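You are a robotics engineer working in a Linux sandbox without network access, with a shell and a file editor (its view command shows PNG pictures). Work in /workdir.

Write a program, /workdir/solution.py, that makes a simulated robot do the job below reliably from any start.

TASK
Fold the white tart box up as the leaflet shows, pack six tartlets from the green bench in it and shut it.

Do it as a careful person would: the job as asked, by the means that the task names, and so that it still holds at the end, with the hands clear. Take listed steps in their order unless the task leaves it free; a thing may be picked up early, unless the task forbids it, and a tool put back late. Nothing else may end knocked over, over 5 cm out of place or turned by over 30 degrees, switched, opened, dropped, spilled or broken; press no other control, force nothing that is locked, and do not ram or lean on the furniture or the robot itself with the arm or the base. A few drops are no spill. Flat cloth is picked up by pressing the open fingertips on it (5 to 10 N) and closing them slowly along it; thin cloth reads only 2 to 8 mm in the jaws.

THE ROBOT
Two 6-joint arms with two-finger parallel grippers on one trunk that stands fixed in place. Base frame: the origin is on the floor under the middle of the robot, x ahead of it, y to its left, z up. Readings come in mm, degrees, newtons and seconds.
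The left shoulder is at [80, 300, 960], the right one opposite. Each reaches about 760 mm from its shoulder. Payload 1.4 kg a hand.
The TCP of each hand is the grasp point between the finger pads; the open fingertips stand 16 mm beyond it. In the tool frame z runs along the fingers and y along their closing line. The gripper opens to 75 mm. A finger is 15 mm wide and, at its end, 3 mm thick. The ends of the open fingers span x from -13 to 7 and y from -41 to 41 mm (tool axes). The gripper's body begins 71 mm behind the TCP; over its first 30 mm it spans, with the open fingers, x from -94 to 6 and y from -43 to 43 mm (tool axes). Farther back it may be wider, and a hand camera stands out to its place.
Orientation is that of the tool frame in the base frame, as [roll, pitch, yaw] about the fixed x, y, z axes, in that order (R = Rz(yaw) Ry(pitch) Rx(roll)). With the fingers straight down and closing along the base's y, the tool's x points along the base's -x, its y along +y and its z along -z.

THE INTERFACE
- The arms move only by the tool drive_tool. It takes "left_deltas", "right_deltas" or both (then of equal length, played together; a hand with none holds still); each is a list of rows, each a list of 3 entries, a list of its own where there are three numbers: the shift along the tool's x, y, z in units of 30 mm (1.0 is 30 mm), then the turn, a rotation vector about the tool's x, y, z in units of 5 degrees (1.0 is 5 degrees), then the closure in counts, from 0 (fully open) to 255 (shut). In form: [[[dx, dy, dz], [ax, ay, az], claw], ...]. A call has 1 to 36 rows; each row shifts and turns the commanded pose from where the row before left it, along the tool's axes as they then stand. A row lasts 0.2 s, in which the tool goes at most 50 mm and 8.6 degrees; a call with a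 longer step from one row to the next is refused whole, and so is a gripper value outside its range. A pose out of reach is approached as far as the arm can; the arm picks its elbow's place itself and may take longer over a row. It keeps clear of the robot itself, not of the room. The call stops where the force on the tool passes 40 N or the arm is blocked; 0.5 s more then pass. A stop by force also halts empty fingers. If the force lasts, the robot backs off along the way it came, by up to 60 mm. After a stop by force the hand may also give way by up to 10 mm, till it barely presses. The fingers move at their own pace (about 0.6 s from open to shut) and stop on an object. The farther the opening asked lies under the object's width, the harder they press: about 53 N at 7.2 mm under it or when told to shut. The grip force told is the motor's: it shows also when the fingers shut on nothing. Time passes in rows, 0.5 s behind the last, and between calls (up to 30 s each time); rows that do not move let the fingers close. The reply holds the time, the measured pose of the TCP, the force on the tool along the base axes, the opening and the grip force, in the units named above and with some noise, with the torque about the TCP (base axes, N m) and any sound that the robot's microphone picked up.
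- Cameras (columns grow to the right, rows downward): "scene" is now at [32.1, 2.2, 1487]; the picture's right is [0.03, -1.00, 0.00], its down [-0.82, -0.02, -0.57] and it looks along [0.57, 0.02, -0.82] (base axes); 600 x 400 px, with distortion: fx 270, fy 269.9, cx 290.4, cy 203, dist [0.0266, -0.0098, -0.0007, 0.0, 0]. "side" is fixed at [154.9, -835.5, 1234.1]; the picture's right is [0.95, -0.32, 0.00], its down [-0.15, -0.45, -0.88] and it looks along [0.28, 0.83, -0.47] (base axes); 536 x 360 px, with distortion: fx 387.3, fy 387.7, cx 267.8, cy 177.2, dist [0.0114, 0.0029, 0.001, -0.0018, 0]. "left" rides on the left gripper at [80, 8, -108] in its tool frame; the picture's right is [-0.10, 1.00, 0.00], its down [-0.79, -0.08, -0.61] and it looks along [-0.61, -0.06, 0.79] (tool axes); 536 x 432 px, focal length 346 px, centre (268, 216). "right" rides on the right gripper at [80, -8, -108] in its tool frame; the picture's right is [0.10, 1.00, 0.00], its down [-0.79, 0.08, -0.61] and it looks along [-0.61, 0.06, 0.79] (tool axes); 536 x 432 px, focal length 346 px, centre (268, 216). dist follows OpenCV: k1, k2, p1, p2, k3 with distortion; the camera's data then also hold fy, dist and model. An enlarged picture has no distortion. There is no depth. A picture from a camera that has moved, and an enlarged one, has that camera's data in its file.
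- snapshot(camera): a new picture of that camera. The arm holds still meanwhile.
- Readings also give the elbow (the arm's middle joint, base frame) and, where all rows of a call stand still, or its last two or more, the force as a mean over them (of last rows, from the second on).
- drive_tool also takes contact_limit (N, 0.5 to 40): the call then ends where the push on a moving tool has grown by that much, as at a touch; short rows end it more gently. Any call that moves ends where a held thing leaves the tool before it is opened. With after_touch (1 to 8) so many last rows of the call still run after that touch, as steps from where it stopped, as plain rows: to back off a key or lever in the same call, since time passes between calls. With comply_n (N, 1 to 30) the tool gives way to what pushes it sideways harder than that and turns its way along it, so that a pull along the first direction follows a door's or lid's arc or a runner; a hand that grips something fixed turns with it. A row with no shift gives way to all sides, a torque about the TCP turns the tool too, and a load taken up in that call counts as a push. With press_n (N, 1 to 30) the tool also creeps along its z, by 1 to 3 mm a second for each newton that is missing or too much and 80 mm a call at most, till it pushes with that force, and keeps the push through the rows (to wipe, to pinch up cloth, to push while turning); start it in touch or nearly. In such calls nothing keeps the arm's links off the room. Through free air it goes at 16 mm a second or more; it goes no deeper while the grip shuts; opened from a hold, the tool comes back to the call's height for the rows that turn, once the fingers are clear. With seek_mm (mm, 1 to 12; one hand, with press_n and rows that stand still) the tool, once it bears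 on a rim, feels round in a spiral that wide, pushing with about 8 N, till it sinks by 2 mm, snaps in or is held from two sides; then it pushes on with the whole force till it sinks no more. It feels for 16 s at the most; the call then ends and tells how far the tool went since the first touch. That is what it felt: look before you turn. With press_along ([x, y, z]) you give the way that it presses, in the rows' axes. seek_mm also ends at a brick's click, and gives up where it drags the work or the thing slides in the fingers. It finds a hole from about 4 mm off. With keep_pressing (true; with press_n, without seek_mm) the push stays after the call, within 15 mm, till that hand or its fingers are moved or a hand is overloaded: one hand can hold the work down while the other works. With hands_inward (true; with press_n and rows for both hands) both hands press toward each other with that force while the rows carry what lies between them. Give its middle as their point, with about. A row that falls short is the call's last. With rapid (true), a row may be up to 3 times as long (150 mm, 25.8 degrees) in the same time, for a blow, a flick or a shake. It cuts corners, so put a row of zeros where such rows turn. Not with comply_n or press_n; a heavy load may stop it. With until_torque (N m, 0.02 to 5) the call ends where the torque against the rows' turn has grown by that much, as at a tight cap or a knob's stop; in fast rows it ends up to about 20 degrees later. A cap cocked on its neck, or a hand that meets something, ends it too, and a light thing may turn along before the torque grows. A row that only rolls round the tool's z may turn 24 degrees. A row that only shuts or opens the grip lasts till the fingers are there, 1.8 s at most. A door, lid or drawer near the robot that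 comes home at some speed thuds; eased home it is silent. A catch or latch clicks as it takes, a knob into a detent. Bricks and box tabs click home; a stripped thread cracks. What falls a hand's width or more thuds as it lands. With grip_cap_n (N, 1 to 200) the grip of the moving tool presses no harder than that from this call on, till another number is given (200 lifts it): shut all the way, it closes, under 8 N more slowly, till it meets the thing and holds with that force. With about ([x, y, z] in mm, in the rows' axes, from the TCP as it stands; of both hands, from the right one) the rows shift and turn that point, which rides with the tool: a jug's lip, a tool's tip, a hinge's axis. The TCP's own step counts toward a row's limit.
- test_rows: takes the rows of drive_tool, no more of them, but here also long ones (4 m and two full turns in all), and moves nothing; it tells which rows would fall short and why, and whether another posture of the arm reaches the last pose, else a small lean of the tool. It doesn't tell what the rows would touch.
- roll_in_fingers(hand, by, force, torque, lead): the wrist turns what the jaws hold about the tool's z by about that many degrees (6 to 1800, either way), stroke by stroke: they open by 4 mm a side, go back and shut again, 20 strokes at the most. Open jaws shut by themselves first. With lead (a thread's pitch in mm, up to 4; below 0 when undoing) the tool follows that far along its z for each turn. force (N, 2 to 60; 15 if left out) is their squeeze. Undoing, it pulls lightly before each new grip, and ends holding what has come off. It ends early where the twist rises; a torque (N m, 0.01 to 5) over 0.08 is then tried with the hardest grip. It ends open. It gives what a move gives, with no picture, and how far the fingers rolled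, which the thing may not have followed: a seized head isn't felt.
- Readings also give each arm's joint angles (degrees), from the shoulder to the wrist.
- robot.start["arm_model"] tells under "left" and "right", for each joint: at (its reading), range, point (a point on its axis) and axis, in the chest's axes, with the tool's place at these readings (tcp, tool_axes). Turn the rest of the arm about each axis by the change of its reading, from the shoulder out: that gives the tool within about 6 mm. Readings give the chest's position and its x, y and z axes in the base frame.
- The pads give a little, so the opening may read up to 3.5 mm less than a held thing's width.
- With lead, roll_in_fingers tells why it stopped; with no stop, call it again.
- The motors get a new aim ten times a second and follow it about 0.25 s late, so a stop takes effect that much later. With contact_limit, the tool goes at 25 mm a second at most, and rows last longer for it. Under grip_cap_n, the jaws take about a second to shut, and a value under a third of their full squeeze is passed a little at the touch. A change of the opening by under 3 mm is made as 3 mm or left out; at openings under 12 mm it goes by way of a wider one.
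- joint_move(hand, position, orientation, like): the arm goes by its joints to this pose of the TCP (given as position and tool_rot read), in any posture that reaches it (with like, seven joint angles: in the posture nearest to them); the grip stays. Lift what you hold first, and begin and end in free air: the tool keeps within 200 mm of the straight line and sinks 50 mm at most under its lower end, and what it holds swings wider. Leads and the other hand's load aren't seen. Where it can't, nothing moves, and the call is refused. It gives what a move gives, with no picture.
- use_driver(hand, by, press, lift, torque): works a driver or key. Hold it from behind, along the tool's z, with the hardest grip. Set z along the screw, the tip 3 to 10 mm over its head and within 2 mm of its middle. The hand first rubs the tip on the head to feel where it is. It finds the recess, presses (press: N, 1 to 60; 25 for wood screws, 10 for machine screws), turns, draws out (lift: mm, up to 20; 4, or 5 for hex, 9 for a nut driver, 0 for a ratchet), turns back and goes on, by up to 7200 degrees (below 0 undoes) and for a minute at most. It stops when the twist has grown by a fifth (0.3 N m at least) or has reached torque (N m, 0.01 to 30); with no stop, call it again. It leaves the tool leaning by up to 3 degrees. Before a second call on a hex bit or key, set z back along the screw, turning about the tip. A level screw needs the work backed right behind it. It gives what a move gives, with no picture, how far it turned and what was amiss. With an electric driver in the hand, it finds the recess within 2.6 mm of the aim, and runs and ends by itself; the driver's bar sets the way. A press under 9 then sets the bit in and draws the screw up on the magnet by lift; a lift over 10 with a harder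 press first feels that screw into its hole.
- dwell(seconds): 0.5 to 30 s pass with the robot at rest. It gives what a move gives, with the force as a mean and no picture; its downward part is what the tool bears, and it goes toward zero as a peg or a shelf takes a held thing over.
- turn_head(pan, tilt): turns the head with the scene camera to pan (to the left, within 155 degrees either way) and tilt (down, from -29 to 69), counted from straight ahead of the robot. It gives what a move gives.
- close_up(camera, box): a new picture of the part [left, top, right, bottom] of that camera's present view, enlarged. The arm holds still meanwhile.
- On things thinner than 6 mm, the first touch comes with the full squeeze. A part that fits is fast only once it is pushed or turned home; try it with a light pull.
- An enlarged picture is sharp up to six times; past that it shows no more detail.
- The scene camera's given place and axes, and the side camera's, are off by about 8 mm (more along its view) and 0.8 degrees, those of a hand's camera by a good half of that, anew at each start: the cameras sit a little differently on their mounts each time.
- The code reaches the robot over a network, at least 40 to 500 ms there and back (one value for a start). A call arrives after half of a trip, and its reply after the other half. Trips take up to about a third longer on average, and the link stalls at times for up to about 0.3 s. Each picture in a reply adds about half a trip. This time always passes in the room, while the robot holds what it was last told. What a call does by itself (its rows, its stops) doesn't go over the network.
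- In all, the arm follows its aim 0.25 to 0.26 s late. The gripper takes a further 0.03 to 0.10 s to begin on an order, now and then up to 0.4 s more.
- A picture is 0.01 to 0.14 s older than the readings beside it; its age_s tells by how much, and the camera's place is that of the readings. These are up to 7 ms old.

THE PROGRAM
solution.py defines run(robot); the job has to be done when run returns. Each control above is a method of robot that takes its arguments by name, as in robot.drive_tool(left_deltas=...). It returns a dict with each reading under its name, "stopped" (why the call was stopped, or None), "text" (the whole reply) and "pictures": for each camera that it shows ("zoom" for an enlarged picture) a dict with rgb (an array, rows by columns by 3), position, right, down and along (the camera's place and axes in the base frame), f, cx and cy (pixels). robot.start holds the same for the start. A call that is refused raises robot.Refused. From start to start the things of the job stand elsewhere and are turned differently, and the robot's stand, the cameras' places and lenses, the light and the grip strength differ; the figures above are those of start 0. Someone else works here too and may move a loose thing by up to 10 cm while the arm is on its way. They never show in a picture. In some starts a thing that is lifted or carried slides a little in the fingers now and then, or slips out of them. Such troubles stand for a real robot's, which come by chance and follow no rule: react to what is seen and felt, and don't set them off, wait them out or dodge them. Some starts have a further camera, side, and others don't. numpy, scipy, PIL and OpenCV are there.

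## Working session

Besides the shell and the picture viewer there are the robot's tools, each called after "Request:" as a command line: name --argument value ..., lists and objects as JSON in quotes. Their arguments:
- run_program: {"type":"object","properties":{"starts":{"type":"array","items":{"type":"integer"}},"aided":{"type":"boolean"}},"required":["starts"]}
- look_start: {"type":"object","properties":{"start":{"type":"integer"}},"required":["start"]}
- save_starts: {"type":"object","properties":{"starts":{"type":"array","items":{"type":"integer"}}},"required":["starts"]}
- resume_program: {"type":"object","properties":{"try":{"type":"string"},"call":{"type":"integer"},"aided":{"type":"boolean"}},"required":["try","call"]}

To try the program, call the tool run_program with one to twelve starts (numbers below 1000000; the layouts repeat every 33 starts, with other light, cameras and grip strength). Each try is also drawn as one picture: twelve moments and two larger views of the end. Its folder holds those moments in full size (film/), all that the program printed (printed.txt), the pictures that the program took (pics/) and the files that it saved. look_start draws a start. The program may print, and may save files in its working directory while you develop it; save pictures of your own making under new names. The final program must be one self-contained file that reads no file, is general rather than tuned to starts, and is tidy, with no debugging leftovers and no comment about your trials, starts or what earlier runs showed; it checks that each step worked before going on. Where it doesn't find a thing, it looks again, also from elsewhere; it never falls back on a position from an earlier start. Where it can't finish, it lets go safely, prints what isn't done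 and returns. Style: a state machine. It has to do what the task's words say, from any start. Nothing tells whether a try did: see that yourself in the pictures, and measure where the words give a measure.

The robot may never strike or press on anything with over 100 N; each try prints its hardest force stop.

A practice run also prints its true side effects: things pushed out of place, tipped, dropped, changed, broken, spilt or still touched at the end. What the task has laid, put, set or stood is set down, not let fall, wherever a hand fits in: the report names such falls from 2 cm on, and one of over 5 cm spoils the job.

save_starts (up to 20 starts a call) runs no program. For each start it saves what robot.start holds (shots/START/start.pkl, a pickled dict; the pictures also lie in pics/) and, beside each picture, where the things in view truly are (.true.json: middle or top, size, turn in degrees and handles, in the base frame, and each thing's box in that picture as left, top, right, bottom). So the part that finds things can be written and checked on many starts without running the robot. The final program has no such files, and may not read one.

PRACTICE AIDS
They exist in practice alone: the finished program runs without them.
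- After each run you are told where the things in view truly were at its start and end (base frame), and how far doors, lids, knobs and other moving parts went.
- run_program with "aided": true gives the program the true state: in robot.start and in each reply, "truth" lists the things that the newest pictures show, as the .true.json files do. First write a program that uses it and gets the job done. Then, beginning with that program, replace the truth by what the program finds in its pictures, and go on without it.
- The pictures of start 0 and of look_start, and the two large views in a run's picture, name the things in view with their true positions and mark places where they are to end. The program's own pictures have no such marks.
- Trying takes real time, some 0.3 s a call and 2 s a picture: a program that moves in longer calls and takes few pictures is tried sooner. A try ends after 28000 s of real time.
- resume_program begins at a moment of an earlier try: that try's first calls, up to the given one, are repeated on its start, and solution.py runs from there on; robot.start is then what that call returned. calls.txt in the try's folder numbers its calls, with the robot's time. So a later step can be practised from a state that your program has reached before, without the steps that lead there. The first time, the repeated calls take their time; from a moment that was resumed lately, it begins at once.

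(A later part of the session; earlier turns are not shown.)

```bash
cd /workdir && cat src/i_shut.py && diff -r src src_115
```

```text
# ------------------------------------------------------------------ shutting

SHUT = {'back wall': 89, 'lid': 91, 'flap': 88}
TILTED = {'back wall': 90, 'lid': 60}
AJAR = {'back wall': 50, 'lid': 38, 'flap': 66}
# Ways of a hand's inner fingertip: inward of a wall's crease, height, tilt, opening.
BACKING = [(-45, 70, 60, 0), (-20, 41, 60, 0), (-4, 39, 60, 0)]
TURN_UP = [(40, 72, 36, 29), (41, 68, 27, 29), (38, 64, 12, 36)]
PRESS_HOME = [(34, 62, 3, 44), (32, 58, 3, 44), (32, 51, 3, 44)]


def lid_slope(box):
    return 180 - box.angles['back wall'] - box.angles['lid']


def over_the_lid(lid):
    """The way of the fingertip that comes up from behind a lid that rests at this angle, and turns it over.
    The other fingertip would land on the hinge of a lid that is already creased, so it is then kept back till the end."""
    angles, width = (70 - max(lid, 0) / 5) * np.array([0, .21, .43, .64, .83, 1]), 56 if lid < 20 else 69
    arc = [(45 * sin(a) - 4.4 * cos(a), 49.6 + 45 * cos(a) + 4.4 * sin(a)) for a in angles]
    return [(*tip, 45, width) for tip in [(-205, 130), (-150, 80), (-80, 90), *arc]] + [(*arc[-1], 45, 56)]


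def from_front(box, name, point):
    """How far inward of the front crease, and how high, a point is that is given along a panel from its crease."""
    x, _, z = apply(invert(box.crease('front wall')) @ box.crease(name) @ spin([0, -1, 0], box.angles[name]), point)
    return np.array([-x, z])


def on_flap(box, angle):
    """Where a fingertip holds the flap at this angle."""
    return from_front(box.bent({'flap': angle}), 'flap', [27, 0, -CARD / 2])


def trailing(tip, width):
    """The point of a hand's way at which its outer fingertip is at tip."""
    return (*(tip + width * sin(45)), 45, width)


def lowering(box, tip):
    """The way on which the outer fingertip goes down with the lid, from tip to just over the front wall's top."""
    hinge = from_front(box, 'lid', [0, 0, 0])
    radius = np.linalg.norm(tip - hinge)
    return [trailing(np.array([hinge[0] - np.sqrt(radius ** 2 - (z - hinge[1]) ** 2), z]), 30) for z in np.linspace(tip[1], 53, 8)]


class Shutting(Packing):
    """The right hand pushes the lid over. The left one, astride the lid's end, steers the flap in behind the front wall."""

    def tips(self, wall, points, choice):
        return [(self.box.crease(wall) @ leading_tip(*point, *choice), point[3]) for point in points]

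    def plan_tips(self, arm, wall, points, rival=None):
        """Where along a wall, with which lean and which way round a hand best goes through these points."""
        def score(choice):
            room = arm.leeway(self.tips(wall, points, choice), None, rival)
            return min(room, 10) - .1 * abs(choice[1]) - .05 * abs(choice[0]) if room > 3 else None

        return best([(along, lean, flip) for along in (0, -30, 30) for lean in (0, -12, 12, -24, 24, -36, 36) for flip in (1, -1)],
                    score, 'shutting the lid')

    def plan_shut(self):
        """The right hand's way over the lid, the left one's way to back the front wall, and its choice for the flap."""
        way, tilted = over_the_lid(self.box.angles['lid']), self.box.bent(TILTED)
        pushing = self.tips('back wall', way, self.plan_tips(self.right, 'back wall', way))
        backing = self.tips('front wall', BACKING, self.plan_tips(self.left, 'front wall', BACKING, self.right.sweep(pushing, None)))
        points = [trailing(on_flap(tilted, angle), 37) for angle in (10, 45, 120)] + lowering(tilted, on_flap(tilted, 115))[::7] + TURN_UP + PRESS_HOME
        return pushing, backing, self.plan_tips(self.left, 'front wall', points, self.right.sweep(pushing[-1:], None))

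    def push_lid_over(self, pushing, backing):
        """Leaves the lid about 30 degrees open under one right fingertip, with the other one behind the back wall."""
        left, right, onward = self.left, self.right, -self.box.crease('back wall')[:3, 0]
        self.approach(left, backing[0][0], backing[1][0], 0)
        self.move(left, backing[2], step=6)
        self.reach(right, *pushing[0])
        self.expect(self.box.bent(AJAR), 'back wall', 'lid')
        self.move(right, pushing[1:3], step=15)
        self.move(right, pushing[3], step=15, push=2 * onward)
        self.move(left, left.aim, push=-2 * onward)
        self.track(right, pushing[4:], 7, step=8, yielding=True)
        self.move(right, right.aim, push=right.push - onward * (right.push @ onward - .5))
        self.move(left, backing[0], push=(0, 0, 0), rest=0)
        self.show(right, 'over')
        self.box, self.before = self.box.bent(TILTED), None

    def slope_lid(self):
        """Brings the lid to a slope at which the flap can swing in over the front wall."""
        for _ in range(7):
            self.expect(self.box, *LID)
            self.look()
            slope = lid_slope(self.box)
            if 20 < slope < 36:
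                return
            self.move(self.right, shift(z=np.clip((30 - slope) / 1.5, -8, 8)) @ self.right.aim, step=3, yielding=True)
        raise Setback('the lid does not stand as it should')

    def tuck_flap(self, choice):
        """Folds the flap under, and lowers the lid till the flap is behind the front wall."""
        left, box = self.left, self.box
        tips = [on_flap(box, angle) for angle in np.linspace(min(box.angles['flap'], 70) - 16, 112, 9)]
        (first, width), *arc = self.tips('front wall', [trailing(tip, 37) for tip in tips], choice)
        self.approach(left, first @ shift(z=-25), first, width, confirm=False)
        self.track(left, arc, 8, step=6, yielding=True)
        self.show(left, 'under')
        way = self.tips('front wall', lowering(box, tips[-1]), choice)
        self.move(left, way[:1], yielding=True)
        self.track(left, way[1:], 10, step=6, rest=0, yielding=True)
        for _ in range(4):
            if left.pose[2, 3] - left.aim[2, 3] > 2.5:
                self.track(left, way[-1:], 10, yielding=True)
        self.show(left, 'tuck')
        if left.pose[2, 3] - left.aim[2, 3] > 7:
            raise Setback('the flap did not go in behind the front wall')
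        for item in self.tips('front wall', TURN_UP, choice):
            self.track(left, [item], 10, step=8, yielding=True)
            self.show(left, 'turned')

    def press_home(self, choice):
        """Presses the lid down till it is level with the walls, and lets its crease settle there."""
        left = self.left
        *way, (near, width), (home, _) = self.tips('front wall', PRESS_HOME, choice)
        self.track(left, way + [(near, width)], 6, step=8, yielding=True)
        self.show(left, 'near')
        for depth in range(2, 26, 2):
            if left.pose[2, 3] < home[2, 3] + 1:
                break
            self.move(left, shift(z=-depth) @ near, yielding=True)
        self.show(left, 'pressed')
        self.take(self.robot.dwell(seconds=15))

    def press_lid(self):
        """Finishes a lid whose flap is in."""
        choice = self.plan_tips(self.left, 'front wall', PRESS_HOME)
        (T, width), = self.tips('front wall', PRESS_HOME[:1], choice)
        self.approach(self.left, shift(z=60) @ T, shift(z=25) @ T, width)
        self.expect(self.box.bent(SHUT), *LID)
        self.press_home(choice)
        self.release(self.left)

    def shut(self):
        if lid_slope(self.box) < 15:
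            return self.press_lid()
        if not self.ready(self.plan_shut, self.packing_places(), SIDES, tolerance=70, lift=0):
            return
        pushing, backing, choice = self.plan_shut()
        log('shut', choice)
        self.push_lid_over(pushing, backing)
        try:
            self.slope_lid()
            self.mark('lid')
            self.tuck_flap(choice)
            self.press_home(choice)
            self.move(self.right, self.right.aim @ shift(z=-50), push=(0, 0, 0), yielding=True)
            self.release(self.left)
        finally:
            self.box, self.before = self.box.bent(AJAR), None
            self.expect(self.box.bent(SHUT), *LID)

    def pack(self):
        """Packs where the box can also be shut."""
        def plan():
            return self.plan_packing(), self.plan_shut()

        if any(map(self.in_tray, self.tartlets)) and alike(self.box.place, self.packed_at, 30):
            self.pack_next()
        elif self.ready(plan, self.packing_places(), SIDES, lift=0):
            self.packed_at = self.box.place
            self.pack_next()

diff -r src/h_pack.py src_115/h_pack.py
5d4
< HOVER, MOST_SHORT = 42, 10
18,23d16
< def within_reach(arm, spot, ground, tilt, way, most):
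<     """The hand's pose round a tartlet; at the end of the arm's reach, it stays up to most short of the middle."""
<     poses = (round_tartlet(spot - short * heading(way)[:2], ground, tilt, way) for short in range(most + 1))
<     return next((T for T in poses if all(joint_room(arm.solve(shift(z=z) @ T)) > 1.1 for z in (0, HOVER))), round_tartlet(spot, ground, tilt, way))
< 
< 
70c63
<         other, ground, stretched = self.other(arm), self.ground(spot), tilt == BENCH_TILTS[-1]
---
>         other, ground = self.other(arm), self.ground(spot)
74,75c67
<             T = within_reach(arm, spot, ground, tilt, way, MOST_SHORT) if stretched else round_tartlet(spot, ground, tilt, way)
<             path = [shift(z=z) @ T for z in (0, 25, HOVER if stretched else 65)]
---
>             path = [shift(z=z) @ round_tartlet(spot, ground, tilt, way) for z in (0, 25, 65)]
111,112c103
<         start = within_reach(arm, spot, self.ground(spot), tilt, way, MOST_SHORT)
<         goal = round_tartlet(target, self.ground(target) + 1, tilt, way_there)
---
>         start, goal = round_tartlet(spot, self.ground(spot), tilt, way), round_tartlet(target, self.ground(target) + 1, tilt, way_there)
156a148,153
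>     def grip_spot(self, arm, foot, tilt, way):
>         """Where the jaws close on a tartlet: at its middle, or a little short of it at the end of the arm's reach."""
>         spots = [foot[:2] - short * heading(way)[:2] for short in range(8)]
>         return next((spot for spot in spots
>                      if all(joint_room(arm.solve(shift(z=z) @ round_tartlet(spot, foot[2], tilt, way))) > 1 for z in (0, 40))), foot[:2])
> 
186,187c183,184
<         things, hover = self.around(self.others(spot)), within_reach(arm, spot, self.ground(spot), tilt, way, MOST_SHORT)
<         self.reach(arm, shift(z=62 if self.in_tray(spot) else HOVER) @ hover, self.opening_at(spot))
---
>         things, hover = self.around(self.others(spot)), round_tartlet(spot, self.ground(spot), tilt, way)
>         self.reach(arm, shift(z=62 if self.in_tray(spot) else 42) @ hover, self.opening_at(spot))
191,192c188,190
<         start, *path, goal = self.carrying_path(arm, tilt, foot[:2], way, target, way_there, things)
<         self.lower(arm, within_reach(arm, foot[:2], foot[2], tilt, way, MOST_SHORT))
---
>         spot = self.grip_spot(arm, foot, tilt, way)
>         start, *path, goal = self.carrying_path(arm, tilt, spot, way, target, way_there, things)
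>         self.lower(arm, round_tartlet(spot, foot[2], tilt, way))
diff -r src/i_shut.py src_115/i_shut.py
16,21c16,19
< def over_the_lid(lid):
<     """The way of the fingertip that comes up from behind a lid that rests at this angle, and turns it over.
<     The other fingertip would land on the hinge of a lid that is already creased, so it is then kept back till the end."""
<     angles, width = (70 - max(lid, 0) / 5) * np.array([0, .21, .43, .64, .83, 1]), 56 if lid < 20 else 69
<     arc = [(45 * sin(a) - 4.4 * cos(a), 49.6 + 45 * cos(a) + 4.4 * sin(a)) for a in angles]
<     return [(*tip, 45, width) for tip in [(-205, 130), (-150, 80), (-80, 90), *arc]] + [(*arc[-1], 45, 56)]
---
> def over_the_lid(last):
>     """The way of the fingertip that comes up from behind the lid and turns it to this angle."""
>     return [(-205, 130, 45, 56), (-150, 80, 45, 56), (-80, 90, 45, 56)] + [
>         (45 * sin(a) - 4.4 * cos(a), 49.6 + 45 * cos(a) + 4.4 * sin(a), 45, 56) for a in last * np.array([0, .21, .43, .64, .83, 1, 1])]
64c62
<         way, tilted = over_the_lid(self.box.angles['lid']), self.box.bent(TILTED)
---
>         way, tilted = over_the_lid(70 - max(self.box.angles['lid'], 0) / 5), self.box.bent(TILTED)
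80c78
<         self.track(right, pushing[4:], 7, step=8, yielding=True)
---
>         self.track(right, pushing[4:], 7, step=8)
88c86
<         for _ in range(7):
---
>         for _ in range(4):
94c92
<             self.move(self.right, shift(z=np.clip((30 - slope) / 1.5, -8, 8)) @ self.right.aim, step=3, yielding=True)
---
>             self.move(self.right, shift(z=np.clip((30 - slope) / 1.5, -8, 8)) @ self.right.aim, step=3)
```

```bash
cd /workdir && cat src/j_job.py src/f_hands.py src/z_run.py
```

```text
# ------------------------------------------------------------------ the job as a state machine

State = namedtuple('State', 'goal reached action tries')


class Job(Shutting):
    """In each state the robot looks, and acts till it sees the state's goal reached; then it goes on to the next state."""

    def __init__(self, robot):
        super().__init__(robot)
        self.state, self.tries, self.surveyed, self.informed = 0, 0, False, False
        self.packed_at = np.eye(4)

    def states(self):
        def folding(name, least, action, tries):
            return State(f'folding the {name}', lambda: self.box.angles[name] >= least, partial(self.with_room, action), tries)

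        def slack_wings():
            return [name for name in WINGS if self.box.angles[name] < 88]

        return [
            State('finding the box and the tartlets', lambda: self.surveyed, self.survey, 5),
            State('making room for the box', lambda: not any(map(self.in_the_way, self.tartlets)), self.make_room, 12),
            *[folding(name, 73, partial(self.raise_side, name), 12) for name in SIDES],
            *[folding(name, 68, partial(self.fold_front_ear, name), 10) for name in ('far front ear', 'near front ear')],
            folding('inner wall', 22, self.start_inner_wall, 12),
            State('locking the front wall', self.locked, partial(self.with_room, self.roll_front), 10),
            *[folding(name, 78, partial(self.fold_back_ear, name), 10) for name in ('far back ear', 'near back ear')],
            folding('back wall', 30, self.raise_back, 8),
            State('folding the wings', lambda: not slack_wings(), lambda: self.fold_wings(slack_wings()), 8),
            State('folding the flap', lambda: self.box.angles['flap'] >= 52, self.fold_flap, 8),
            State('packing the six tartlets', lambda: sum(map(self.seated, self.tartlets)) == 6, self.pack, 30),
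            State('shutting the box', lambda: lid_slope(self.box) < 2.5, self.shut, 8),
        ]

    def survey(self):
        self.aim_head()
        self.find_blank()
        self.calibrate()
        if len(self.tartlets) != 6:
            raise Setback('six tartlets are not to be seen')
        self.surveyed = True

    def observe(self):
        with suppress(Setback):
            self.park(self.right)
        self.park(self.left)
        self.park(self.right)
        if self.surveyed:
            self.look()
            self.find_tartlets()
            if self.locked():
                self.box = self.box.bent(LOCKED)
        self.informed = True

    def back_off(self, arm):
        """Sets down what a hand holds, lets go and draws back."""
        if arm.way_down is not None and arm.opening > 1:
            with suppress(Setback, self.robot.Refused):
                self.move(arm, arm.way_down, push=(0, 0, 0), step=12, twist=4)
        if arm.pose[2, 3] < BENCH + 150:
            with suppress(Setback, self.robot.Refused):
                arm.goal = arm.joints.copy()
                self.let_go(arm, np.clip(arm.opening + 12, 60, OPEN) * (arm.opening > 1), -75 * arm.aim[:3, 2])
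        arm.way_down = None

    def rescue(self):
        """Carries the box back if it has been pushed over the bench's edge and only the left fingertips keep it up."""
        self.back_off(self.right)
        self.park(self.right)
        self.look()
        if self.box.points()[:, 0].mean() < self.edge + 20:
            place = self.work_places()[0]
            self.grip(*self.plan_grip([self.right], SIDES, [(place, None)]))
            self.release(self.left)
            self.park(self.left)
            self.carry(self.right, place)
            self.let_go(self.right, 24, 50 * UP)

    def recover(self):
        if self.left.push[2] < -5 and self.left.opening < 1:
            with suppress(Setback, self.robot.Refused):
                self.rescue()
        self.back_off(self.right)
        self.back_off(self.left)

    def work(self):
        states = self.states()
        while self.state < len(states):
            state = states[self.state]
            if self.informed and state.reached():
                self.state, self.tries, self.awkward = self.state + 1, 0, []
                self.mark(state.goal)
            elif self.tries == state.tries:
                print('Not done:', '; '.join(state.goal for state in states[self.state:]))
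                return
            else:
                self.tries += 1
                try:
                    if not self.informed:
                        self.observe()
                    if not state.reached():
                        self.informed = False
                        state.action()
                        self.observe()
                        self.mishaps = 0
                except (Setback, self.robot.Refused) as trouble:
                    print(f'Setback in {state.goal}: {trouble}')
                    self.trouble(trouble)
                    self.awkward += [self.box.place] if self.surveyed else []
                    self.mishaps += 1
                    self.recover()
        print('The box is folded, packed and shut.')

# ------------------------------------------------------------------ taking hold of the card


def along_panel(angle, depth, along=0., lean=0., flip=1):
    """In a crease's frame: the fingers lie along a panel that stands at this angle, their tips at depth from the crease."""
    return spin([0, -1, 0], angle) @ pose([depth, along, 0], turn(UP, lean) @ frame([-1, 0, 0], [0, flip, 0])) @ shift(z=-TIP)


def astride(tilt, inner, width, along, lean, flip):
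    """In a crease's frame: one fingertip stands on the card at x = inner, and the hand is tipped inward about it."""
    return shift(inner, along, CARD / 2) @ spin([0, -1, 0], tilt) @ shift(width / 2) @ along_panel(90, 0, 0, lean, flip)


def jaws_at_edge(crease, span, slope, skew, overlap, choice):
    """Pose and opening of jaws at this slope that reach over the edge of a panel which still lies askew between them."""
    gap = overlap * np.tan(np.radians(skew))
    across = shift(z=gap / 2 - span * sin(skew))
    return crease @ spin([0, -1, 0], slope) @ across @ along_panel(0, span * cos(skew) - overlap, *choice), gap


def leading_tip(inward, height, tilt, width, along, lean, flip):
    """In a crease's frame: the inner fingertip is at this place, and the fingers point inward by tilt."""
    return shift(-inward, along, height) @ spin([0, -1, 0], 90 - tilt) @ shift(z=-width / 2) @ along_panel(0, 0, 0, lean, flip)


class Hands(Sight):
    """Pressing on the box, pinching it and carrying it."""

    def standing(self, *spared):
        """Balls on the tartlets and on the card that stands off the bench, but for these panels."""
        card = self.box.points(spared)
        card = card[card[:, 2] > BENCH + 12]
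        return np.vstack([np.c_[card, np.zeros(len(card))], tartlet_balls(self.tartlets)])

    def approach(self, arm, far, near, width, confirm=True):
        """Brings a hand by way of far to near, just short of the box."""
        self.reach(arm, far, width)
        if confirm:
            self.confirm()
        self.move(arm, near)
        self.settle(arm)

    def withdraw(self, arm, step):
        """Shifts the hand by as much of this step as the arm allows."""
        for part in 1, .8, .6, .4, .2:
            T = shift(*np.multiply(step, part)) @ arm.aim
            if joint_room(arm.solve(T)) > 1 and arm.room(T, arm.width) > min(arm.room(arm.aim, arm.width), 1) - .4:
                return self.move(arm, T, push=(0, 0, 0), rest=0)

    def let_go(self, arm, width, step):
        self.move(arm, arm.aim, width=width, push=(0, 0, 0), rest=3, grip_cap_n=200, yielding=True)
        arm.way_down = None
        self.withdraw(arm, step)

    def check_pinch(self, arm, what, thinnest=1, thickest=8):
        self.show(arm, 'pinch')
        if not thinnest < arm.opening < thickest:
            raise Setback(f'the jaws did not close on the {what}')

    def plan_press(self, arm, spots, rival):
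        """A pose of the shut hand with its fingertips on one of these spots, as upright as may be."""
        things = self.standing()

        def place(choice):
            spot, tilt, swing, roll = choice
            way = heading(bearing(spot - arm_base(arm.hand)) + swing) * sin(tilt) - UP * cos(tilt)
            return fingertips(spot, heading(roll), way)

        def score(choice):
            T = place(choice)
            room = min(arm.leeway([T, shift(z=45) @ T], 0, rival, things), (apply(T, hand_hull(0))[:, 2].min() - BENCH - 18) / 2)
            return min(room, 10) - .12 * choice[1] if room > 3 else None

        return place(best([(spot, tilt, swing, roll) for spot in spots for tilt in (0, 15, 25, 35, 45)
                           for swing in (range(-90, 91, 30) if tilt else (0,)) for roll in range(0, 360, 30)], score, 'holding the box'))

    def press(self, arm, T, force, confirm=True):
        """Sets the shut fingertips down at T and pushes down."""
        self.approach(arm, shift(z=40) @ T, shift(z=9) @ T, 0, confirm)
        T = shift(z=-3) @ T
        self.move(arm, [T, (T, None, -force * UP)], step=5, rest=0)
        self.show(arm, 'press')

    def release(self, arm):
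        self.move(arm, arm.aim, push=(0, 0, 0), rest=0)
        self.withdraw(arm, 45 * UP)

    def plan_grip(self, arms, walls, places):
        """An arm, and a pose in which it pinches one of these walls and can hold the box at places: (place, rival's balls)."""
        things = self.standing(*(name for name in PANELS if name not in hanging_on('back wall')))

        def place(choice):
            _, wall, *grip = choice
            return self.box.crease(wall) @ shift(-3 * (wall == 'front wall')) @ along_panel(self.box.angles[wall], 30, *grip)

        def score(choice):
            arm, T = choice[0], place(choice)
            room = arm.leeway([T, shift(z=50) @ T], 24, self.other(arm), things)
            for P, rival in places:
                room = min(room, arm.room(P @ invert(self.box.place) @ T, 3, rival)) if room > 3 else room
            return min(room, 12) - .03 * abs(choice[3]) - .01 * abs(choice[2]) if room > 3 else None

        choice = best([(arm, wall, along, lean, flip) for arm in arms for wall in walls for along in (-35, -18, 0, 18, 35)
                       for lean in (-50, -40, -30, -20, 20, 30, 40, 50) for flip in (1, -1)], score, 'holding the box')
        return choice[0], place(choice)

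    def grip(self, arm, T):
        """Comes down on an upright wall and pinches it."""
        self.approach(arm, shift(z=50) @ T, shift(z=35) @ T, 24)
        self.move(arm, T, step=7)
        self.move(arm, T, width=0, rest=4)
        self.check_pinch(arm, 'wall', 1, 13)

    def carry(self, arm, target, lift=3):
        """Takes the box that the arm holds to target, just over the bench."""
        start, grip = self.box.place, invert(self.box.place) @ arm.aim
        self.expect(self.box.moved(target))
        self.move(arm, [shift(z=lift) @ blend(start, target, t) @ grip for t in np.linspace(0, 1, 10)] + [target @ grip], step=15, twist=4)
        arm.way_down = levelled(target) @ grip

    def will_do(self, place, plan):
        """Whether the box has room at place, and plan finds poses for the hands there."""
        box, self.box = self.box, self.box.moved(place)
        try:
            x, y, _ = self.box.points().T
            return x.min() > DECK[0] + 6 and (np.interp(y, PLAN_Y, self.left.fence) - x).min() > 5 and plan() is not None
        except Setback:
            return False
        finally:
            self.box = box

    def ready(self, plan, places, walls, tolerance=22, lift=3):
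        """Whether the box lies about at one of these places, so that plan works. If not, it is carried by one of these walls
        to a place that will do. Places where the step has gone wrong twice come last."""
        def awkward(place):
            return sum(alike(place, other, 9) for other in self.awkward) // 2

        here = self.box.place
        nearby = [here] * any(alike(here, place, tolerance) for place in places)
        for place in sorted(nearby + [place for place in places if not alike(here, place, 9)], key=awkward):
            if not self.will_do(place, plan):
                continue
            if place is here:
                return True
            try:
                arm, T = self.plan_grip((self.left, self.right), walls, [(blend(here, place, t), None) for t in (.5, 1)])
            except Setback:
                continue
            log('bring', place[:2, 3], bearing(place[:, 0]))
            self.grip(arm, T)
            self.carry(arm, place, lift)
            self.let_go(arm, 24, 50 * UP)
            return False
        raise Setback('there is no place for the box where the hands can work on it')

def run(robot):
    Job(robot).work()
```

```bash
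cd /workdir && cat src/d_rig.py; cat dev/lab.py; cat dev/l.sh
```

```text
# ------------------------------------------------------------------ moving the arms

OPEN = 75.
STIFFNESS = np.radians([80, 80, 80, 10, 10, 10])
FRICTION = {'left': [.35, .3, .45, 1.25, 1.15, .85], 'right': [.46, .3, .45, 1.35, .98, 1.02]}
LOAD_FRICTION = np.array([0, 3.4, 2.4, 0, 0, 0]) / 1000
SAG = np.array([0, -.09, -.3, .03, -.05, 0])
COMMAND_RANGE = (LOWER + [.4, .4, -5, .4, .4, .4], UPPER - .4)
# The robot's deck reaches this far (x, y, z); right of NEIGHBOURS (y, z) other things stand on the bench.
DECK = np.array([162., 430., 895.])
NEIGHBOURS = (-610., 870.)
WRIST_BALLS = [(68, 76, 35), (76, 27, 37), (0, 0, 54)]
FOREARM_BALLS = [(70, -45, 32), (85, 0, 28), (120, -45, 40), (170, -50, 60)]
FINGER_BALLS = 10
CELL = 4.
PLAN_X, PLAN_Y = np.arange(120, 900, CELL), np.arange(-800, 560, CELL)
FENCE_LEAN = .5


class Setback(Exception):
    """A step did not go as planned."""


def hand_hull(width):
    """Corner points of the hand behind its fingertips; the last eight are the camera's."""
    finger = [(6, 26, -55), (6, 26, -71), (-97, 26, -71), (-97, 8, -58), (-56, 12, -40), (-56, 0, -40)]
    points = [(x, side * (width / 2 + y), z) for side in (1, -1) for x, y, z in finger]
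    points += [(x, y, z) for x in (-94, 6) for y in (-43, 43) for z in (-71, -101)]
    points += [(-44 + 31 * cos(a), 31 * sin(a), z) for a in range(0, 360, 45) for z in (-135, -200)]
    points += [(80 + x, y, -108 + z) for x in (-18, 18) for y in (-24, 24) for z in (-18, 18)]
    return np.array(points, float)


def hand_balls(width):
    """Balls (x, y, z, radius) that cover the hand, those of the fingers first."""
    finger = [(-2, 2, 8, 9), (-6, 3, -10, 13), (-14, 3, -30, 19), (-30, 3, -48, 22), (-59, 0, -73, 33)]
    body = [(-25, 0, -86, 38), (-67, 0, -88, 43), (-42, 0, -130, 31), (-42, 0, -169, 28), (35, 0, -122, 14), (85, 0, -114, 24)]
    return np.array([(x, side * (width / 2 + y), z, r) for side in (1, -1) for x, y, z, r in finger] + body, float)


def joint_room(q):
    return min((q - LOWER).min(), (UPPER - q).min())


def gap_between(a, b):
    return (cdist(a[:, :3], b[:, :3]) - a[:, 3, None] - b[:, 3]).min()


def best(candidates, score, what):
    """The candidate with the highest score; a score of None rules one out."""
    scored = [(value, i) for i, candidate in enumerate(candidates) if (value := score(candidate)) is not None]
    if not scored:
        raise Setback(f'no pose of the hand will do for {what}')
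    return candidates[max(scored)[1]]


def fingertips(point, x, z=(0, 0, -1)):
    """The tool's pose with the middle of its fingertips at this point."""
    return pose(point, frame(z, x)) @ shift(z=-TIP)


def row(A, B, width):
    step = invert(A) @ B
    return [(step[:3, 3] / 30).tolist(), (rotvec(step[:3, :3]) / 5).tolist(), float(np.clip(255 * (1 - width / OPEN), 0, 255))]


class Arm:
    """One arm: where its tool truly is, and the commands that make up for its soft, rubbing joints."""

    def __init__(self, hand, reading):
        self.hand = hand
        self.offsets = np.zeros(6)
        self.mount = np.eye(4)
        self.fence = np.full(len(PLAN_Y), PLAN_X[-1])
        self.way_down, self.adrift = None, True
        self.width = reading[hand + '_grip_width']
        self.read(reading)
        self.anchor(read_pose(reading, hand))

    def read(self, reading):
        self.joints = inverse(self.hand, read_pose(reading, self.hand))
        self.opening = reading[self.hand + '_grip_width']

    def anchor(self, command):
        """Starts afresh from a commanded pose that is known."""
        self.command = command
        self.goal = self.joints.copy()
        self.way = np.clip((inverse(self.hand, command) - self.joints - SAG) / self.band(self.joints), -1, 1)
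        self.push, self.trim = np.zeros(3), np.zeros((2, 6))

    def place(self, q):
        return self.mount @ forward(self.hand, q + self.offsets)

    def solve(self, T):
        return inverse(self.hand, invert(self.mount) @ T) - self.offsets

    @property
    def pose(self):
        return self.place(self.joints)

    @property
    def aim(self):
        return self.place(self.goal)

    def band(self, q):
        """How far each joint trails its command."""
        T, points, axes = linkage(self.hand, q)
        lever = apply(T, [-30, 0, -110]) - points
        return FRICTION[self.hand] + LOAD_FRICTION * np.abs(lever[:, 1] * axes[:, 0] - lever[:, 0] * axes[:, 1])

    def lead(self, T, push):
        """The command under which the tool moves on to T and pushes with this force at its fingertips."""
        q = self.solve(T)
        self.way = np.clip(self.way + (q - self.goal) / .15, -1, 1)
        self.goal, self.push = q, push
        ahead = (self.band(q) + np.where(self.way > 0, *self.trim)) * self.way
        return forward(self.hand, np.clip(q + SAG + ahead + self.give(q) @ push, *COMMAND_RANGE))

    def give(self, q):
        """How far each joint gives per newton on the fingertips."""
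        tool, points, axes = linkage(self.hand, q)
        return np.cross(axes, apply(tool, [0, 0, TIP]) - points) / 1000 / STIFFNESS[:, None]

    def lag(self):
        """The further push that would bring the tool to its aim."""
        return np.linalg.lstsq(self.give(self.goal), self.goal - self.joints, rcond=None)[0]

    def cover(self, q, width):
        """Balls that cover the arm at these joint angles, as the motors reckon it."""
        T, (_, shoulder, elbow, wrist, centre, _), axes = linkage(self.hand, q)
        hand = hand_balls(width)
        hand[:, :3] = apply(T, hand[:, :3])
        links = [[*(wrist + a * unit(end - wrist) + b * cross(unit(end - wrist), axes[3])), radius]
                 for end, balls in ((centre, WRIST_BALLS), (elbow, FOREARM_BALLS)) for a, b, radius in balls]
        return np.vstack([hand, links, np.c_[np.linspace(elbow, shoulder, 4), np.full(4, 50.)]])

    def balls(self, T, width):
        """Balls that cover the arm where it truly is."""
        balls = self.cover(self.solve(T) + self.offsets, width)
        return np.c_[apply(self.mount, balls[:, :3]), balls[:, 3]]

    def sweep(self, path, width):
        path = [item if isinstance(item, tuple) else (item, width) for item in path]
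        return np.vstack([self.cover(self.solve(T), opening) for T, opening in path])

    def room(self, T, width, rival=None, things=None):
        """A rough margin (degrees, or some mm) of a pose to the joints' limits, the robot, the room, the other arm and things."""
        q = self.solve(T)
        room = joint_room(q)
        if room < 0:
            return room
        corners, (tool, (_, shoulder, elbow, *_), _) = hand_hull(width), linkage(self.hand, q)
        (x, y, z), read = apply(T, corners).T, apply(tool, corners)
        robot = min((np.abs(read) - DECK).max(1).min(), np.hypot(x, y).min() - 90,
                    cdist(read, [shoulder, (shoulder + elbow) / 2, elbow]).min() - 65)
        fence = np.interp(y, PLAN_Y, self.fence) + FENCE_LEAN * (z - BENCH) - x
        aside = np.maximum(y - NEIGHBOURS[0], z - NEIGHBOURS[1])
        room = min(room, robot / 2 + 3, (z.min() - BENCH - CARD) / 2 + 2, fence.min() / 4, aside.min() / 4)
        if rival is not None and room >= 0:
            room = min(room, gap_between(self.cover(q, width), rival) / 3)
        if things is not None and len(things) and room >= 0:
            room = min(room, gap_between(self.balls(T, width), things) / 3)
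        return room

    def leeway(self, path, width, rival=None, things=None):
        """The least room along a path of poses, or of (pose, opening) pairs."""
        least = np.inf
        for item in path:
            least = min(least, self.room(*(item if isinstance(item, tuple) else (item, width)), rival, things))
            if least < 0:
                break
        return least


class Rig:
    """The robot's two arms."""

    def __init__(self, robot):
        self.robot = robot
        self.reading = robot.start
        self.clicks = 0
        self.left, self.right = Arm('left', robot.start), Arm('right', robot.start)

    def partner(self, arm):
        return self.left if arm is self.right else self.right

    def other(self, arm):
        """Balls that cover the other arm."""
        other = self.partner(arm)
        return other.cover(other.goal, other.width)

    def take(self, reading):
        self.reading = reading
        self.clicks += sum(line.count('click') for line in reading['text'].splitlines() if line.startswith('heard'))
        self.left.read(reading)
        self.right.read(reading)

    def send(self, arm, commands, yielding=False, **options):
        """Drives through (commanded pose, opening) pairs. A grip that gives is no reason to stop if it is the other hand's, or with yielding."""
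        other = self.partner(arm)
        while commands:
            steps = [(arm.command, 0)]
            for T, width in commands:
                start = steps[-1][0]
                distance, angle = apart(start, T)
                count = int(max(distance / 48, angle / 8.3)) + 1
                steps += [(blend(start, T, (i + 1) / count), width) for i in range(count)]
            rows = [row(A, B, width) for (A, _), (B, width) in zip(steps, steps[1:37])]
            self.take(self.robot.drive_tool(**{arm.hand + '_deltas': rows}, **options))
            arm.command, commands, stopped = steps[len(rows)][0], steps[len(rows) + 1:], self.reading['stopped']
            if stopped and 'held thing left' in stopped and (yielding or other.hand in stopped):
                holding = [(other.command, other.width)]
                for each in arm, other:
                    each.command, each.adrift = read_pose(self.reading, each.hand), True
                self.send(other, holding, yielding=True)
                commands = steps[int(re.search(r'\d+', stopped)[0]):]
            elif stopped or 'out of reach' in self.reading['text']:
                for each in self.left, self.right:
                    each.anchor(read_pose(self.reading, each.hand))
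                    each.adrift = True
                raise Setback(stopped or 'a row fell short')

    def passable(self, arm, points):
        """Whether the robot, by its own test, would go through these (pose, opening, push) points."""
        twin = copy(arm)
        commands = [(twin.lead(T, push), width) for T, width, push in points]
        steps = [(arm.command, 0)] + commands[::-(len(commands) // 36 + 1)][::-1]
        rows = [row(A, B, width) for (A, _), (B, width) in zip(steps, steps[1:])]
        return 'fall short' not in self.robot.test_rows(**{arm.hand + '_deltas': rows})['text']

    def bearable(self, arm, points):
        """The share of their push that points can have before the command would lie in the robot itself."""
        return next((share for share in (1, .9, .8, .7, .6, .5)
                     if self.passable(arm, [(T, width, 1.1 * share * push) for T, width, push in points])), .4)

    def move(self, arm, path, width=None, push=None, step=25, twist=6, rest=1, **options):
        """Takes the tool along true poses; an item of the path may also be (pose, opening) or (pose, opening, push)."""
        if width is not None:
            arm.width = width
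        last = (arm.aim, arm.width, arm.push)
        points = []
        for item in path if isinstance(path, list) else [path]:
            T, opening, force = (*item, None)[:3] if isinstance(item, tuple) else (item, None, None)
            opening = last[1] if opening is None else opening
            force = np.array(force if force is not None else last[2] if push is None else push, float)
            distance, angle = apart(last[0], T)
            count = int(max(distance / step, angle / twist, np.linalg.norm(force - last[2]) / 3) - 1e-6) + 1
            points += [(blend(last[0], T, t), last[1] + t * (opening - last[1]), last[2] + t * (force - last[2]))
                       for t in np.arange(1, count + 1) / count]
            last = (T, opening, force)
        if min(joint_room(arm.solve(T)) for T, _, _ in points) < .5:
            raise Setback('a pose is out of reach')
        share = self.bearable(arm, points) if np.linalg.norm(last[2]) > 5 else 1
        log(*['  share', arm.hand, share] * (share < 1))
        commands = [(arm.lead(T, share * force), opening) for T, opening, force in points]
        arm.width = last[1]
        self.send(arm, commands + commands[-1:] * rest, **options)

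    def track(self, arm, path, most, **options):
        """Follows a path under a load, item by item, pushing as hard as the lag shows to be needed, up to most."""
        for item in path:
            push = arm.push + .8 * arm.lag()
            self.move(arm, [item], push=push * min(1, most / max(np.linalg.norm(push), 1e-6)), **options)

    def jump(self, arm, T):
        """Goes by the joints to a pose in free air, which also makes the commanded pose known again."""
        q = arm.solve(T)
        command = forward(arm.hand, q)
        self.take(self.robot.joint_move(
            hand=arm.hand, position=command[:3, 3].tolist(), like=np.insert(q, 2, 0).tolist(),
            orientation=Rotation.from_matrix(command[:3, :3]).as_euler('xyz', degrees=True).tolist()))
        arm.anchor(command)
        arm.adrift = False

    def settle(self, arm, tries=2):
        """Works off what is left of the joints' lag in free air, and trims their lead for the moves that follow."""
        for _ in range(tries):
            error, band = arm.goal - arm.joints, arm.band(arm.goal)
            self.note(arm, error, band)
            if np.abs(error / [1, 1, 1, 2, 2, 3]).max() < .12:
                return
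            lacking = np.where(np.abs(arm.way) > .9, error * np.sign(arm.way), 0)
            arm.trim += np.where([arm.way > 0, arm.way < 0], lacking, np.minimum(lacking, 0))
            arm.trim = np.clip(arm.trim, -.8 * band, .8 * band)
            arm.way = np.where((lacking <= 0) & (np.abs(error) > .08), np.sign(error), arm.way)
            T = arm.lead(arm.aim, arm.push)
            self.send(arm, [(blend(arm.command, T, .5), arm.width), (T, arm.width), (T, arm.width)])

    def route(self, arm, corners):
        """Poses on the way through these, going evenly by the joints."""
        poses = []
        for A, B in zip(corners, corners[1:]):
            distance, angle = apart(A, B)
            count = int(max(distance / 32, angle / 6.5)) + 1
            poses += [arm.place(q) for q in np.linspace(arm.solve(A), arm.solve(B), count + 1)[1:]]
        return poses

    def detours(self, arm, start, goal):
        """Corners of ways from start to goal: straight, over the top, then ever more roundabout."""
        for here, there in (0, 0), (40, 0), (0, 40), (40, 40), (90, 40), (40, 90), (90, 90), (150, 150):
            yield [shift(z=here) @ start] * (here > 0) + [shift(z=there) @ goal] * (there > 0) + [goal]
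        dice = np.random.default_rng(0)
        for spread in np.linspace(.3, 1.5, 300):
            first, last = (shift(*dice.normal(0, 25 * spread, 2), dice.uniform(0, 90)) @ T @ shift(z=-dice.uniform(0, 50))
                           for T in (start, goal))
            middle = (arm.solve(start) + arm.solve(goal)) / 2 + dice.normal([0, -12, 0, 0, 0, 0], spread * np.array([20, 12, 15, 25, 25, 25]))
            yield [first, arm.place(np.clip(middle, LOWER + 5, UPPER - 5)), last, goal]

    def clear_ways(self, arm, T, width, rival, things):
        """Ways to T that keep clear of things and of rival (balls), or near their ends at least as clear as these are."""
        ends = [(E, arm.room(E, width, rival), gap_between(arm.balls(E, width), things)) for E in (arm.aim, T)]

        def clear(P):
            slack = [(room + apart(P, E)[0] / 20 - 1, gap + apart(P, E)[0] / 8 - 4) for E, room, gap in ends]
            room, gap = np.min(slack + [(4, 10)], axis=0)
            return (joint_room(arm.solve(P)) > .6 and arm.room(P, width, rival) >= room
                    and gap_between(arm.balls(P, width), things) >= gap)

        for corners in self.detours(arm, arm.aim, T):
            if all(map(clear, corners)) and all(map(clear, poses := self.route(arm, [arm.aim] + corners))):
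                yield poses

    def travel(self, arm, T, width, things):
        """Goes through free air to T. Where the arms are too close for the usual margins, the robot's own test decides."""
        arm.trim[:] = 0
        for rival, shrunk in (self.other(arm), 0), (None, 4):
            for poses in islice(self.clear_ways(arm, T, max(width, arm.width), rival, things - [0, 0, 0, shrunk]), 12):
                if self.passable(arm, [(P, width, np.zeros(3)) for P in poses]):
                    return self.move(arm, poses, width=width, push=(0, 0, 0), step=45, twist=8, rest=0, grip_cap_n=200)
                log('  impassable', arm.hand, shrunk)
        raise Setback('there is no clear way for the hand')

import pickle,zlib,time
LOG = open('log.txt', 'w')
np.set_printoptions(precision=1, suppress=True, linewidth=200)
def log(*a):
    if not a: return
    print(*[round(float(x),1) if isinstance(x,(float,np.floating)) else x for x in a], file=LOG); LOG.flush()
RESUME=None;TRACE=12
def short(k): return ''.join(x[0] for x in k.split())
class Counter:
    def __init__(s,robot,n): s._r=robot; s.n=n; s.start=robot.start; s.Refused=robot.Refused; s.known={}; s.B=None; s.tilt=0; s.tarts=[]; s.t=0; s.note(robot.start)
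    def note(s,r):
        s.t=r.get('time',s.t)
        for t in r.get('truth',[]):
            if 'now' in t and 'tart box' in t['name']:
                s.known[t['name'][15:].replace('right','near').replace('left','far').replace('lid wing','wing').replace('lid flap','flap').replace('tuck ','')]=t['now']
            if t['name']=='white tart box': s.B=pose([t['centre'][0],t['centre'][1],750],turn(UP,t['yaw'])) if t['tilt']<6 else pose(t['centre'],turn(UP,t['yaw'])@turn([1,0,0],t['tilt']))@shift(z=-1.4); s.tilt=t['tilt']
        ta=[t['centre']+[t['tilt']] for t in r.get('truth',[]) if t['name']=='tartlet']
        if ta: s.tarts=ta
        if r.get('stopped'): log('  !!',r['stopped'][:150])
        for l in r.get('text','').split('\n'):
            if any(k in l for k in('sound','hear','click','short','thud')): log('  !!',l[:160])
    def __getattr__(s,k):
        f=getattr(s._r,k)
        def g(**kw):
            s.n+=1; B=s.B; r=f(**kw); s.note(r)
            if 'pictures' in r and r['pictures']: s.pic=list(r['pictures'].values())[0]
            if B is not None and np.linalg.norm(s.B[:3,3]-B[:3,3])>TRACE: log('  ~moved',(s.B[:2,3]-B[:2,3]).round(),k,where())
            return r
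        return g
def where(tb=None):
    import traceback
    return [f.name+':'+str(f.lineno) for f in (traceback.extract_tb(tb) if tb else traceback.extract_stack()) if f.name not in('g','send','move','run','main','<module>','withdraw','where','<lambda>','work') and 'solution' in f.filename][-3:]
KINDS=('Arm','Box','Lens')
def dump(o):
    if type(o).__name__ in KINDS: return (type(o).__name__,{k:dump(v) for k,v in o.__dict__.items()})
    return o
def undump(o):
    if isinstance(o,tuple) and len(o)==2 and isinstance(o[0],str) and o[0] in KINDS:
        x=object.__new__(globals()[o[0]]); x.__dict__.update({k:undump(v) for k,v in o[1].items()}); return x
    return o
class Lab:
    "mixin for experiments: compares with the truth, marks for resuming"
    G=np.eye(4);verbose=False;watch=()
    def __init__(s,robot):
        s.marks={};s.looks=[];s.t0=time.time()
        if RESUME:
            d=pickle.loads(zlib.decompress(RESUME[1])); s.robot=Counter(robot,RESUME[0]); s.robot.known,s.robot.B,s.robot.tarts=d.pop('_truth')
            s.__dict__.update({k:undump(v) for k,v in d.items()}); s.reading=robot.start
        else: super().__init__(Counter(robot,0))
    def mark(s,name):
        d={k:dump(v) for k,v in s.__dict__.items() if k not in('robot','marks','reading','looks','result','t0','verbose','watch','setbacks','sightings')}; d['_truth']=(s.robot.known,s.robot.B,s.robot.tarts)
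        s.marks[s.robot.n]=(s.robot.n,zlib.compress(pickle.dumps(d))); pickle.dump(s.marks,open('marks.pkl','wb')); log(f'@{s.robot.n}',name,f't={s.robot.t:.0f}/{time.time()-s.t0:.0f}')
    def trouble(s,e):
        log('SETBACK',str(e)[:110],where(e.__traceback__),s.truth());s.setbacks=getattr(s,'setbacks',0)+1
        if s.setbacks>s.patience: raise SystemExit('patience')
    patience=9
    def truth(s):
        R=s.robot
        if R.B is None: return ''
        return f"box{R.B[:2,3].round()} y{bearing(R.B[:,0])%360:.0f} t{R.tilt:.0f} "+' '.join(f"{short(k)}={v:.0f}" for k,v in R.known.items() if (k in s.unsure or k in s.watch))
    def show(s,arm,tag=''):
        B=invert(s.box.place if s.robot.B is None else s.G@s.robot.B); M=arm.pose; w=arm.opening
        if tag in('picked','set','left'):
            t=np.array(s.robot.tarts);p=apply(s.G,t[:,:3]);i=np.linalg.norm(p-M[:3,3],axis=1).argmin();H=frame(UP,-M[:3,0])
            return log('   >',tag,'tart-tcp',H.T@(p[i]-M[:3,3]),'in box',apply(B,p[i]).round(),'tilt',t[i,3],'err',H.T@(M[:3,3]-arm.aim[:3,3]),'w',w,'g',s.reading[arm.hand+'_gripper_force'])
        log('   >',tag,arm.hand[0],'tips',apply(B@M,[0,w/2,16]).round(),apply(B@M,[0,-w/2,16]).round() if w>4 else '','err',(B[:3,:3]@(M[:3,3]-arm.aim[:3,3])).round(),'F',(B[:3,:3]@s.reading[arm.hand+'_ft_force']).round(),'w',w,'g',round(s.reading[arm.hand+'_gripper_force']),s.truth())
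    def note(s,arm,error,band):
        open('settle.txt','a').write(' '.join(map(str,[SIGN[arm.hand],*np.r_[arm.goal,error,band,arm.way,arm.trim.ravel()].round(2)]))+'\n')
    def adjust(s):
        super().adjust()
        if s.robot.B is not None: s.G=s.box.place@invert(s.robot.B)
    def report(s,view,box,agreed,shown,lifted):
        R=s.robot;T=None if R.B is None else Box(s.G@R.B,dict(R.known))
        pic={**R.pic,'rgb':cv2.imencode('.png',R.pic['rgb'])[1]}
        s.looks.append(dict(n=R.n,pic=pic,camera=view.camera,open=np.packbits(view.open>0),guess=dump(s.box),before=dump(s.before),unsure=s.unsure,lifted=lifted,truth=dump(T),found=dump(box)))
        pickle.dump(s.looks,open('looks.pkl','wb'))
        names=[k for k in NAMES if k in s.unsure or (T and abs(T.angles[k]-box.angles[k])>(4,8)[k in('wall top','inner wall')])]
        log(f' {"conf" if lifted=="confirm" else "look"}{R.n} {agreed/(shown+10):.2f}',box.place[:2,3].round(),round(bearing(box.place[:,0])%360),'e',offset(T.place,box.place)[[0,1,5]].round() if T else '',
            ' '.join(f"{short(k)}={box.angles[k]:.0f}"+(f"({T.angles[k]:.0f})" if T else '') for k in names))

def run(robot):
    s=X(robot)
    try: s.main()
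    except (Exception,SystemExit) as e: log('FAILED',repr(e)[:200],where(e.__traceback__))
sed 's/  */ /g; s/\[ /[/g; s/\.\([] ]\)/\1/g; s/ tips//; s/ t0//; s/ g [0-9]*//' runs/$1*/log.txt | grep -v "^ conf" | cut -c1-${W:-150}
```

```bash
cd /workdir && for r in 118 119; do echo == $r; W=170 sh dev/l.sh $r | grep -E "tuck|turned|near|pressed|SETBACK|over|under" | head -34; done
```

```text
== 118
 > over r [-2 41 70] [-2 80 31] err [-3 0 -0] F [-2 2 6] w 54.7 box[403 -124] y172 l=62 bw=90
 > under l [-2 -72 86] [-2 -45 112] err [-0 -1 -1] F [8 -7 3] w 37.2 box[402 -124] y172 
 > tuck l [-1 -72 64] [-0 -50 86] err [1 4 10] F [2 -3 14] w 30.8 box[402 -125] y172 
SETBACK the flap did not go in behind the front wall ['shut:2186', 'tuck_flap:2410', 'tuck_flap:2148'] box[402 -125] y172 f=88 l=78 bw=86
 > over r [-1 41 88] [-0 79 47] err [-2 -1 11] F [3 4 16] w 55.1 box[403 -125] y172 l=50 bw=91
 > under l [-2 -55 81] [-2 -28 107] err [-0 -2 -2] F [8 -8 2] w 37.2 box[403 -125] y173 
 > tuck l [-3 -68 51] [-2 -46 73] err [-1 -2 -3] F [-1 -0 5] w 30.4 box[402 -134] y173 
 > turned l [-3 -72 55] [-3 -48 72] err [-2 2 -2] F [9 -4 2] w 29.6 box[402 -135] y173 
 > turned l [-5 -72 57] [-4 -45 71] err [-3 3 1] F [9 -5 1] w 29.6 box[402 -135] y173 
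 > turned l [-5 -82 61] [-5 -47 69] err [-3 5 3] F [10 -8 1] w 35.7 box[402 -135] y173 
 > near l [-1 -105 55] [-0 -61 57] err [1 -4 -2] F [-9 7 2] w 43.7 box[402 -134] y173 
 > pressed l [-0 -105 51] [0 -62 53] err [2 -4 -2] F [1 -0 4] w 43.7 box[402 -134] y173 
== 119
 > over r [-3 41 69] [-3 80 31] err [-3 1 -1] F [-1 3 6] w 54.7 box[403 -124] y172 l=62 bw=90
 > under l [1 -81 86] [1 -55 112] err [1 -7 -1] F [9 -10 2] w 36.9 box[403 -124] y172 
 > tuck l [-1 -85 54] [-1 -64 75] err [-0 -1 -1] F [-1 -5 5] w 29.6 box[402 -130] y172 
 > turned l [-1 -89 52] [-0 -65 69] err [0 -2 -5] F [7 -8 2] w 29.6 box[402 -130] y172 
 > turned l [3 -79 58] [4 -53 72] err [4 10 2] F [7 -7 1] w 29.6 box[402 -130] y172 
 > turned l [6 -89 59] [7 -53 68] err [7 11 2] F [9 -7 -0] w 36.9 box[402 -130] y172 
 > near l [1 -108 62] [1 -64 66] err [1 7 6] F [1 1 3] w 43.7 box[402 -129] y172 
 > pressed l [0 -109 53] [1 -65 56] err [1 5 20] F [1 2 10] w 43.7 box[402 -129] y172 
 > over r [2 53 86] [3 92 46] err [-12 -0 8] F [-4 2 3] w 56.2 box[416 -120] y174 l=56 bw=78
 > under l [-3 -68 104] [-3 -42 130] err [-1 -0 -0] F [9 -4 2] w 36.9 box[415 -121] y174 
 > tuck l [-1 -74 59] [-0 -53 80] err [1 3 4] F [5 -4 9] w 30.0 box[415 -121] y174 
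 > turned l [-17 -83 59] [-16 -59 76] err [-14 2 2] F [6 -3 -1] w 30.0 box[415 -121] y174 
 > turned l [-2 -85 52] [-2 -58 65] err [-1 1 -4] F [9 -5 1] w 30.0 box[415 -121] y174 
 > turned l [-1 -97 55] [-1 -62 63] err [0 1 -3] F [10 -7 0] w 36.1 box[415 -121] y174 
 > near l [-3 -114 60] [-3 -70 62] err [-1 -1 3] F [-7 4 3] w 44.1 box[415 -121] y174 
 > pressed l [-15 -114 53] [-15 -70 56] err [-11 -1 20] F [-4 1 12] w 44.1 box[414 -121] y174 
 > over r [3 52 88] [4 92 48] err [-11 -1 10] F [-2 1 4] w 56.2 box[427 -112] y176 l=59 bw=76
 > under l [1 -43 108] [1 -17 134] err [2 1 1] F [8 -5 0] w 36.9 box[425 -113] y176 
 > tuck l [-0 -52 60] [0 -31 81] err [1 4 6] F [0 0 7] w 29.6 box[425 -113] y176 
 > turned l [-4 -55 60] [-3 -32 78] err [-2 8 4] F [8 -3 3] w 29.6 box[425 -113] y176 
 > turned l [-4 -57 60] [-4 -32 74] err [-3 7 4] F [8 -4 1] w 29.6 box[425 -113] y176 
 > turned l [3 -86 53] [3 -50 59] err [4 -8 -5] F [9 -6 1] w 36.5 box[425 -113] y176 
 > near l [-0 -95 57] [0 -50 59] err [1 -2 -0] F [-10 9 3] w 44.5 box[425 -113] y176 
 > pressed l [-0 -94 52] [0 -50 54] err [1 -2 19] F [-3 3 12] w 44.1 box[425 -113] y176 
 > over r [5 52 84] [5 92 45] err [-9 1 6] F [-2 0 3] w 56.2 box[438 -106] y177 l=59 bw=78
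 > under l [-1 -74 80] [-1 -47 106] err [-1 -5 -3] F [9 -8 2] w 37.2 box[436 -122] y177 
 > tuck l [-2 -74 66] [-1 -54 88] err [-4 3 12] F [1 -3 14] w 29.6 box[438 -128] y176 
SETBACK the flap did not go in behind the front wall ['shut:2188', 'tuck_flap:2412', 'tuck_flap:2150'] box[438 -128] y176 f=74 l=80 bw=86
 > over r [31 63 91] [26 101 51] err [-6 -1 13] F [-3 5 7] w 55.9 box[451 -119] y170 l=58 bw=68
 > under l [1 -43 108] [1 -17 134] err [0 0 1] F [8 -4 1] w 36.9 box[452 -115] y170 
 > tuck l [-3 -54 59] [-2 -33 80] err [-3 1 4] F [1 -0 8] w 29.6 box[452 -116] y170 
 > turned l [-3 -55 60] [-3 -32 78] err [-3 7 4] F [-1 3 -0] w 29.6 box[452 -116] y170 
 > turned l [-2 -58 59] [-2 -32 73] err [-2 6 3] F [7 -1 5] w 29.6 box[452 -116] y170 
 > turned l [-0 -72 59] [-0 -37 66] err [-1 4 1] F [8 -4 4] w 35.7 box[452 -116] y170 
```

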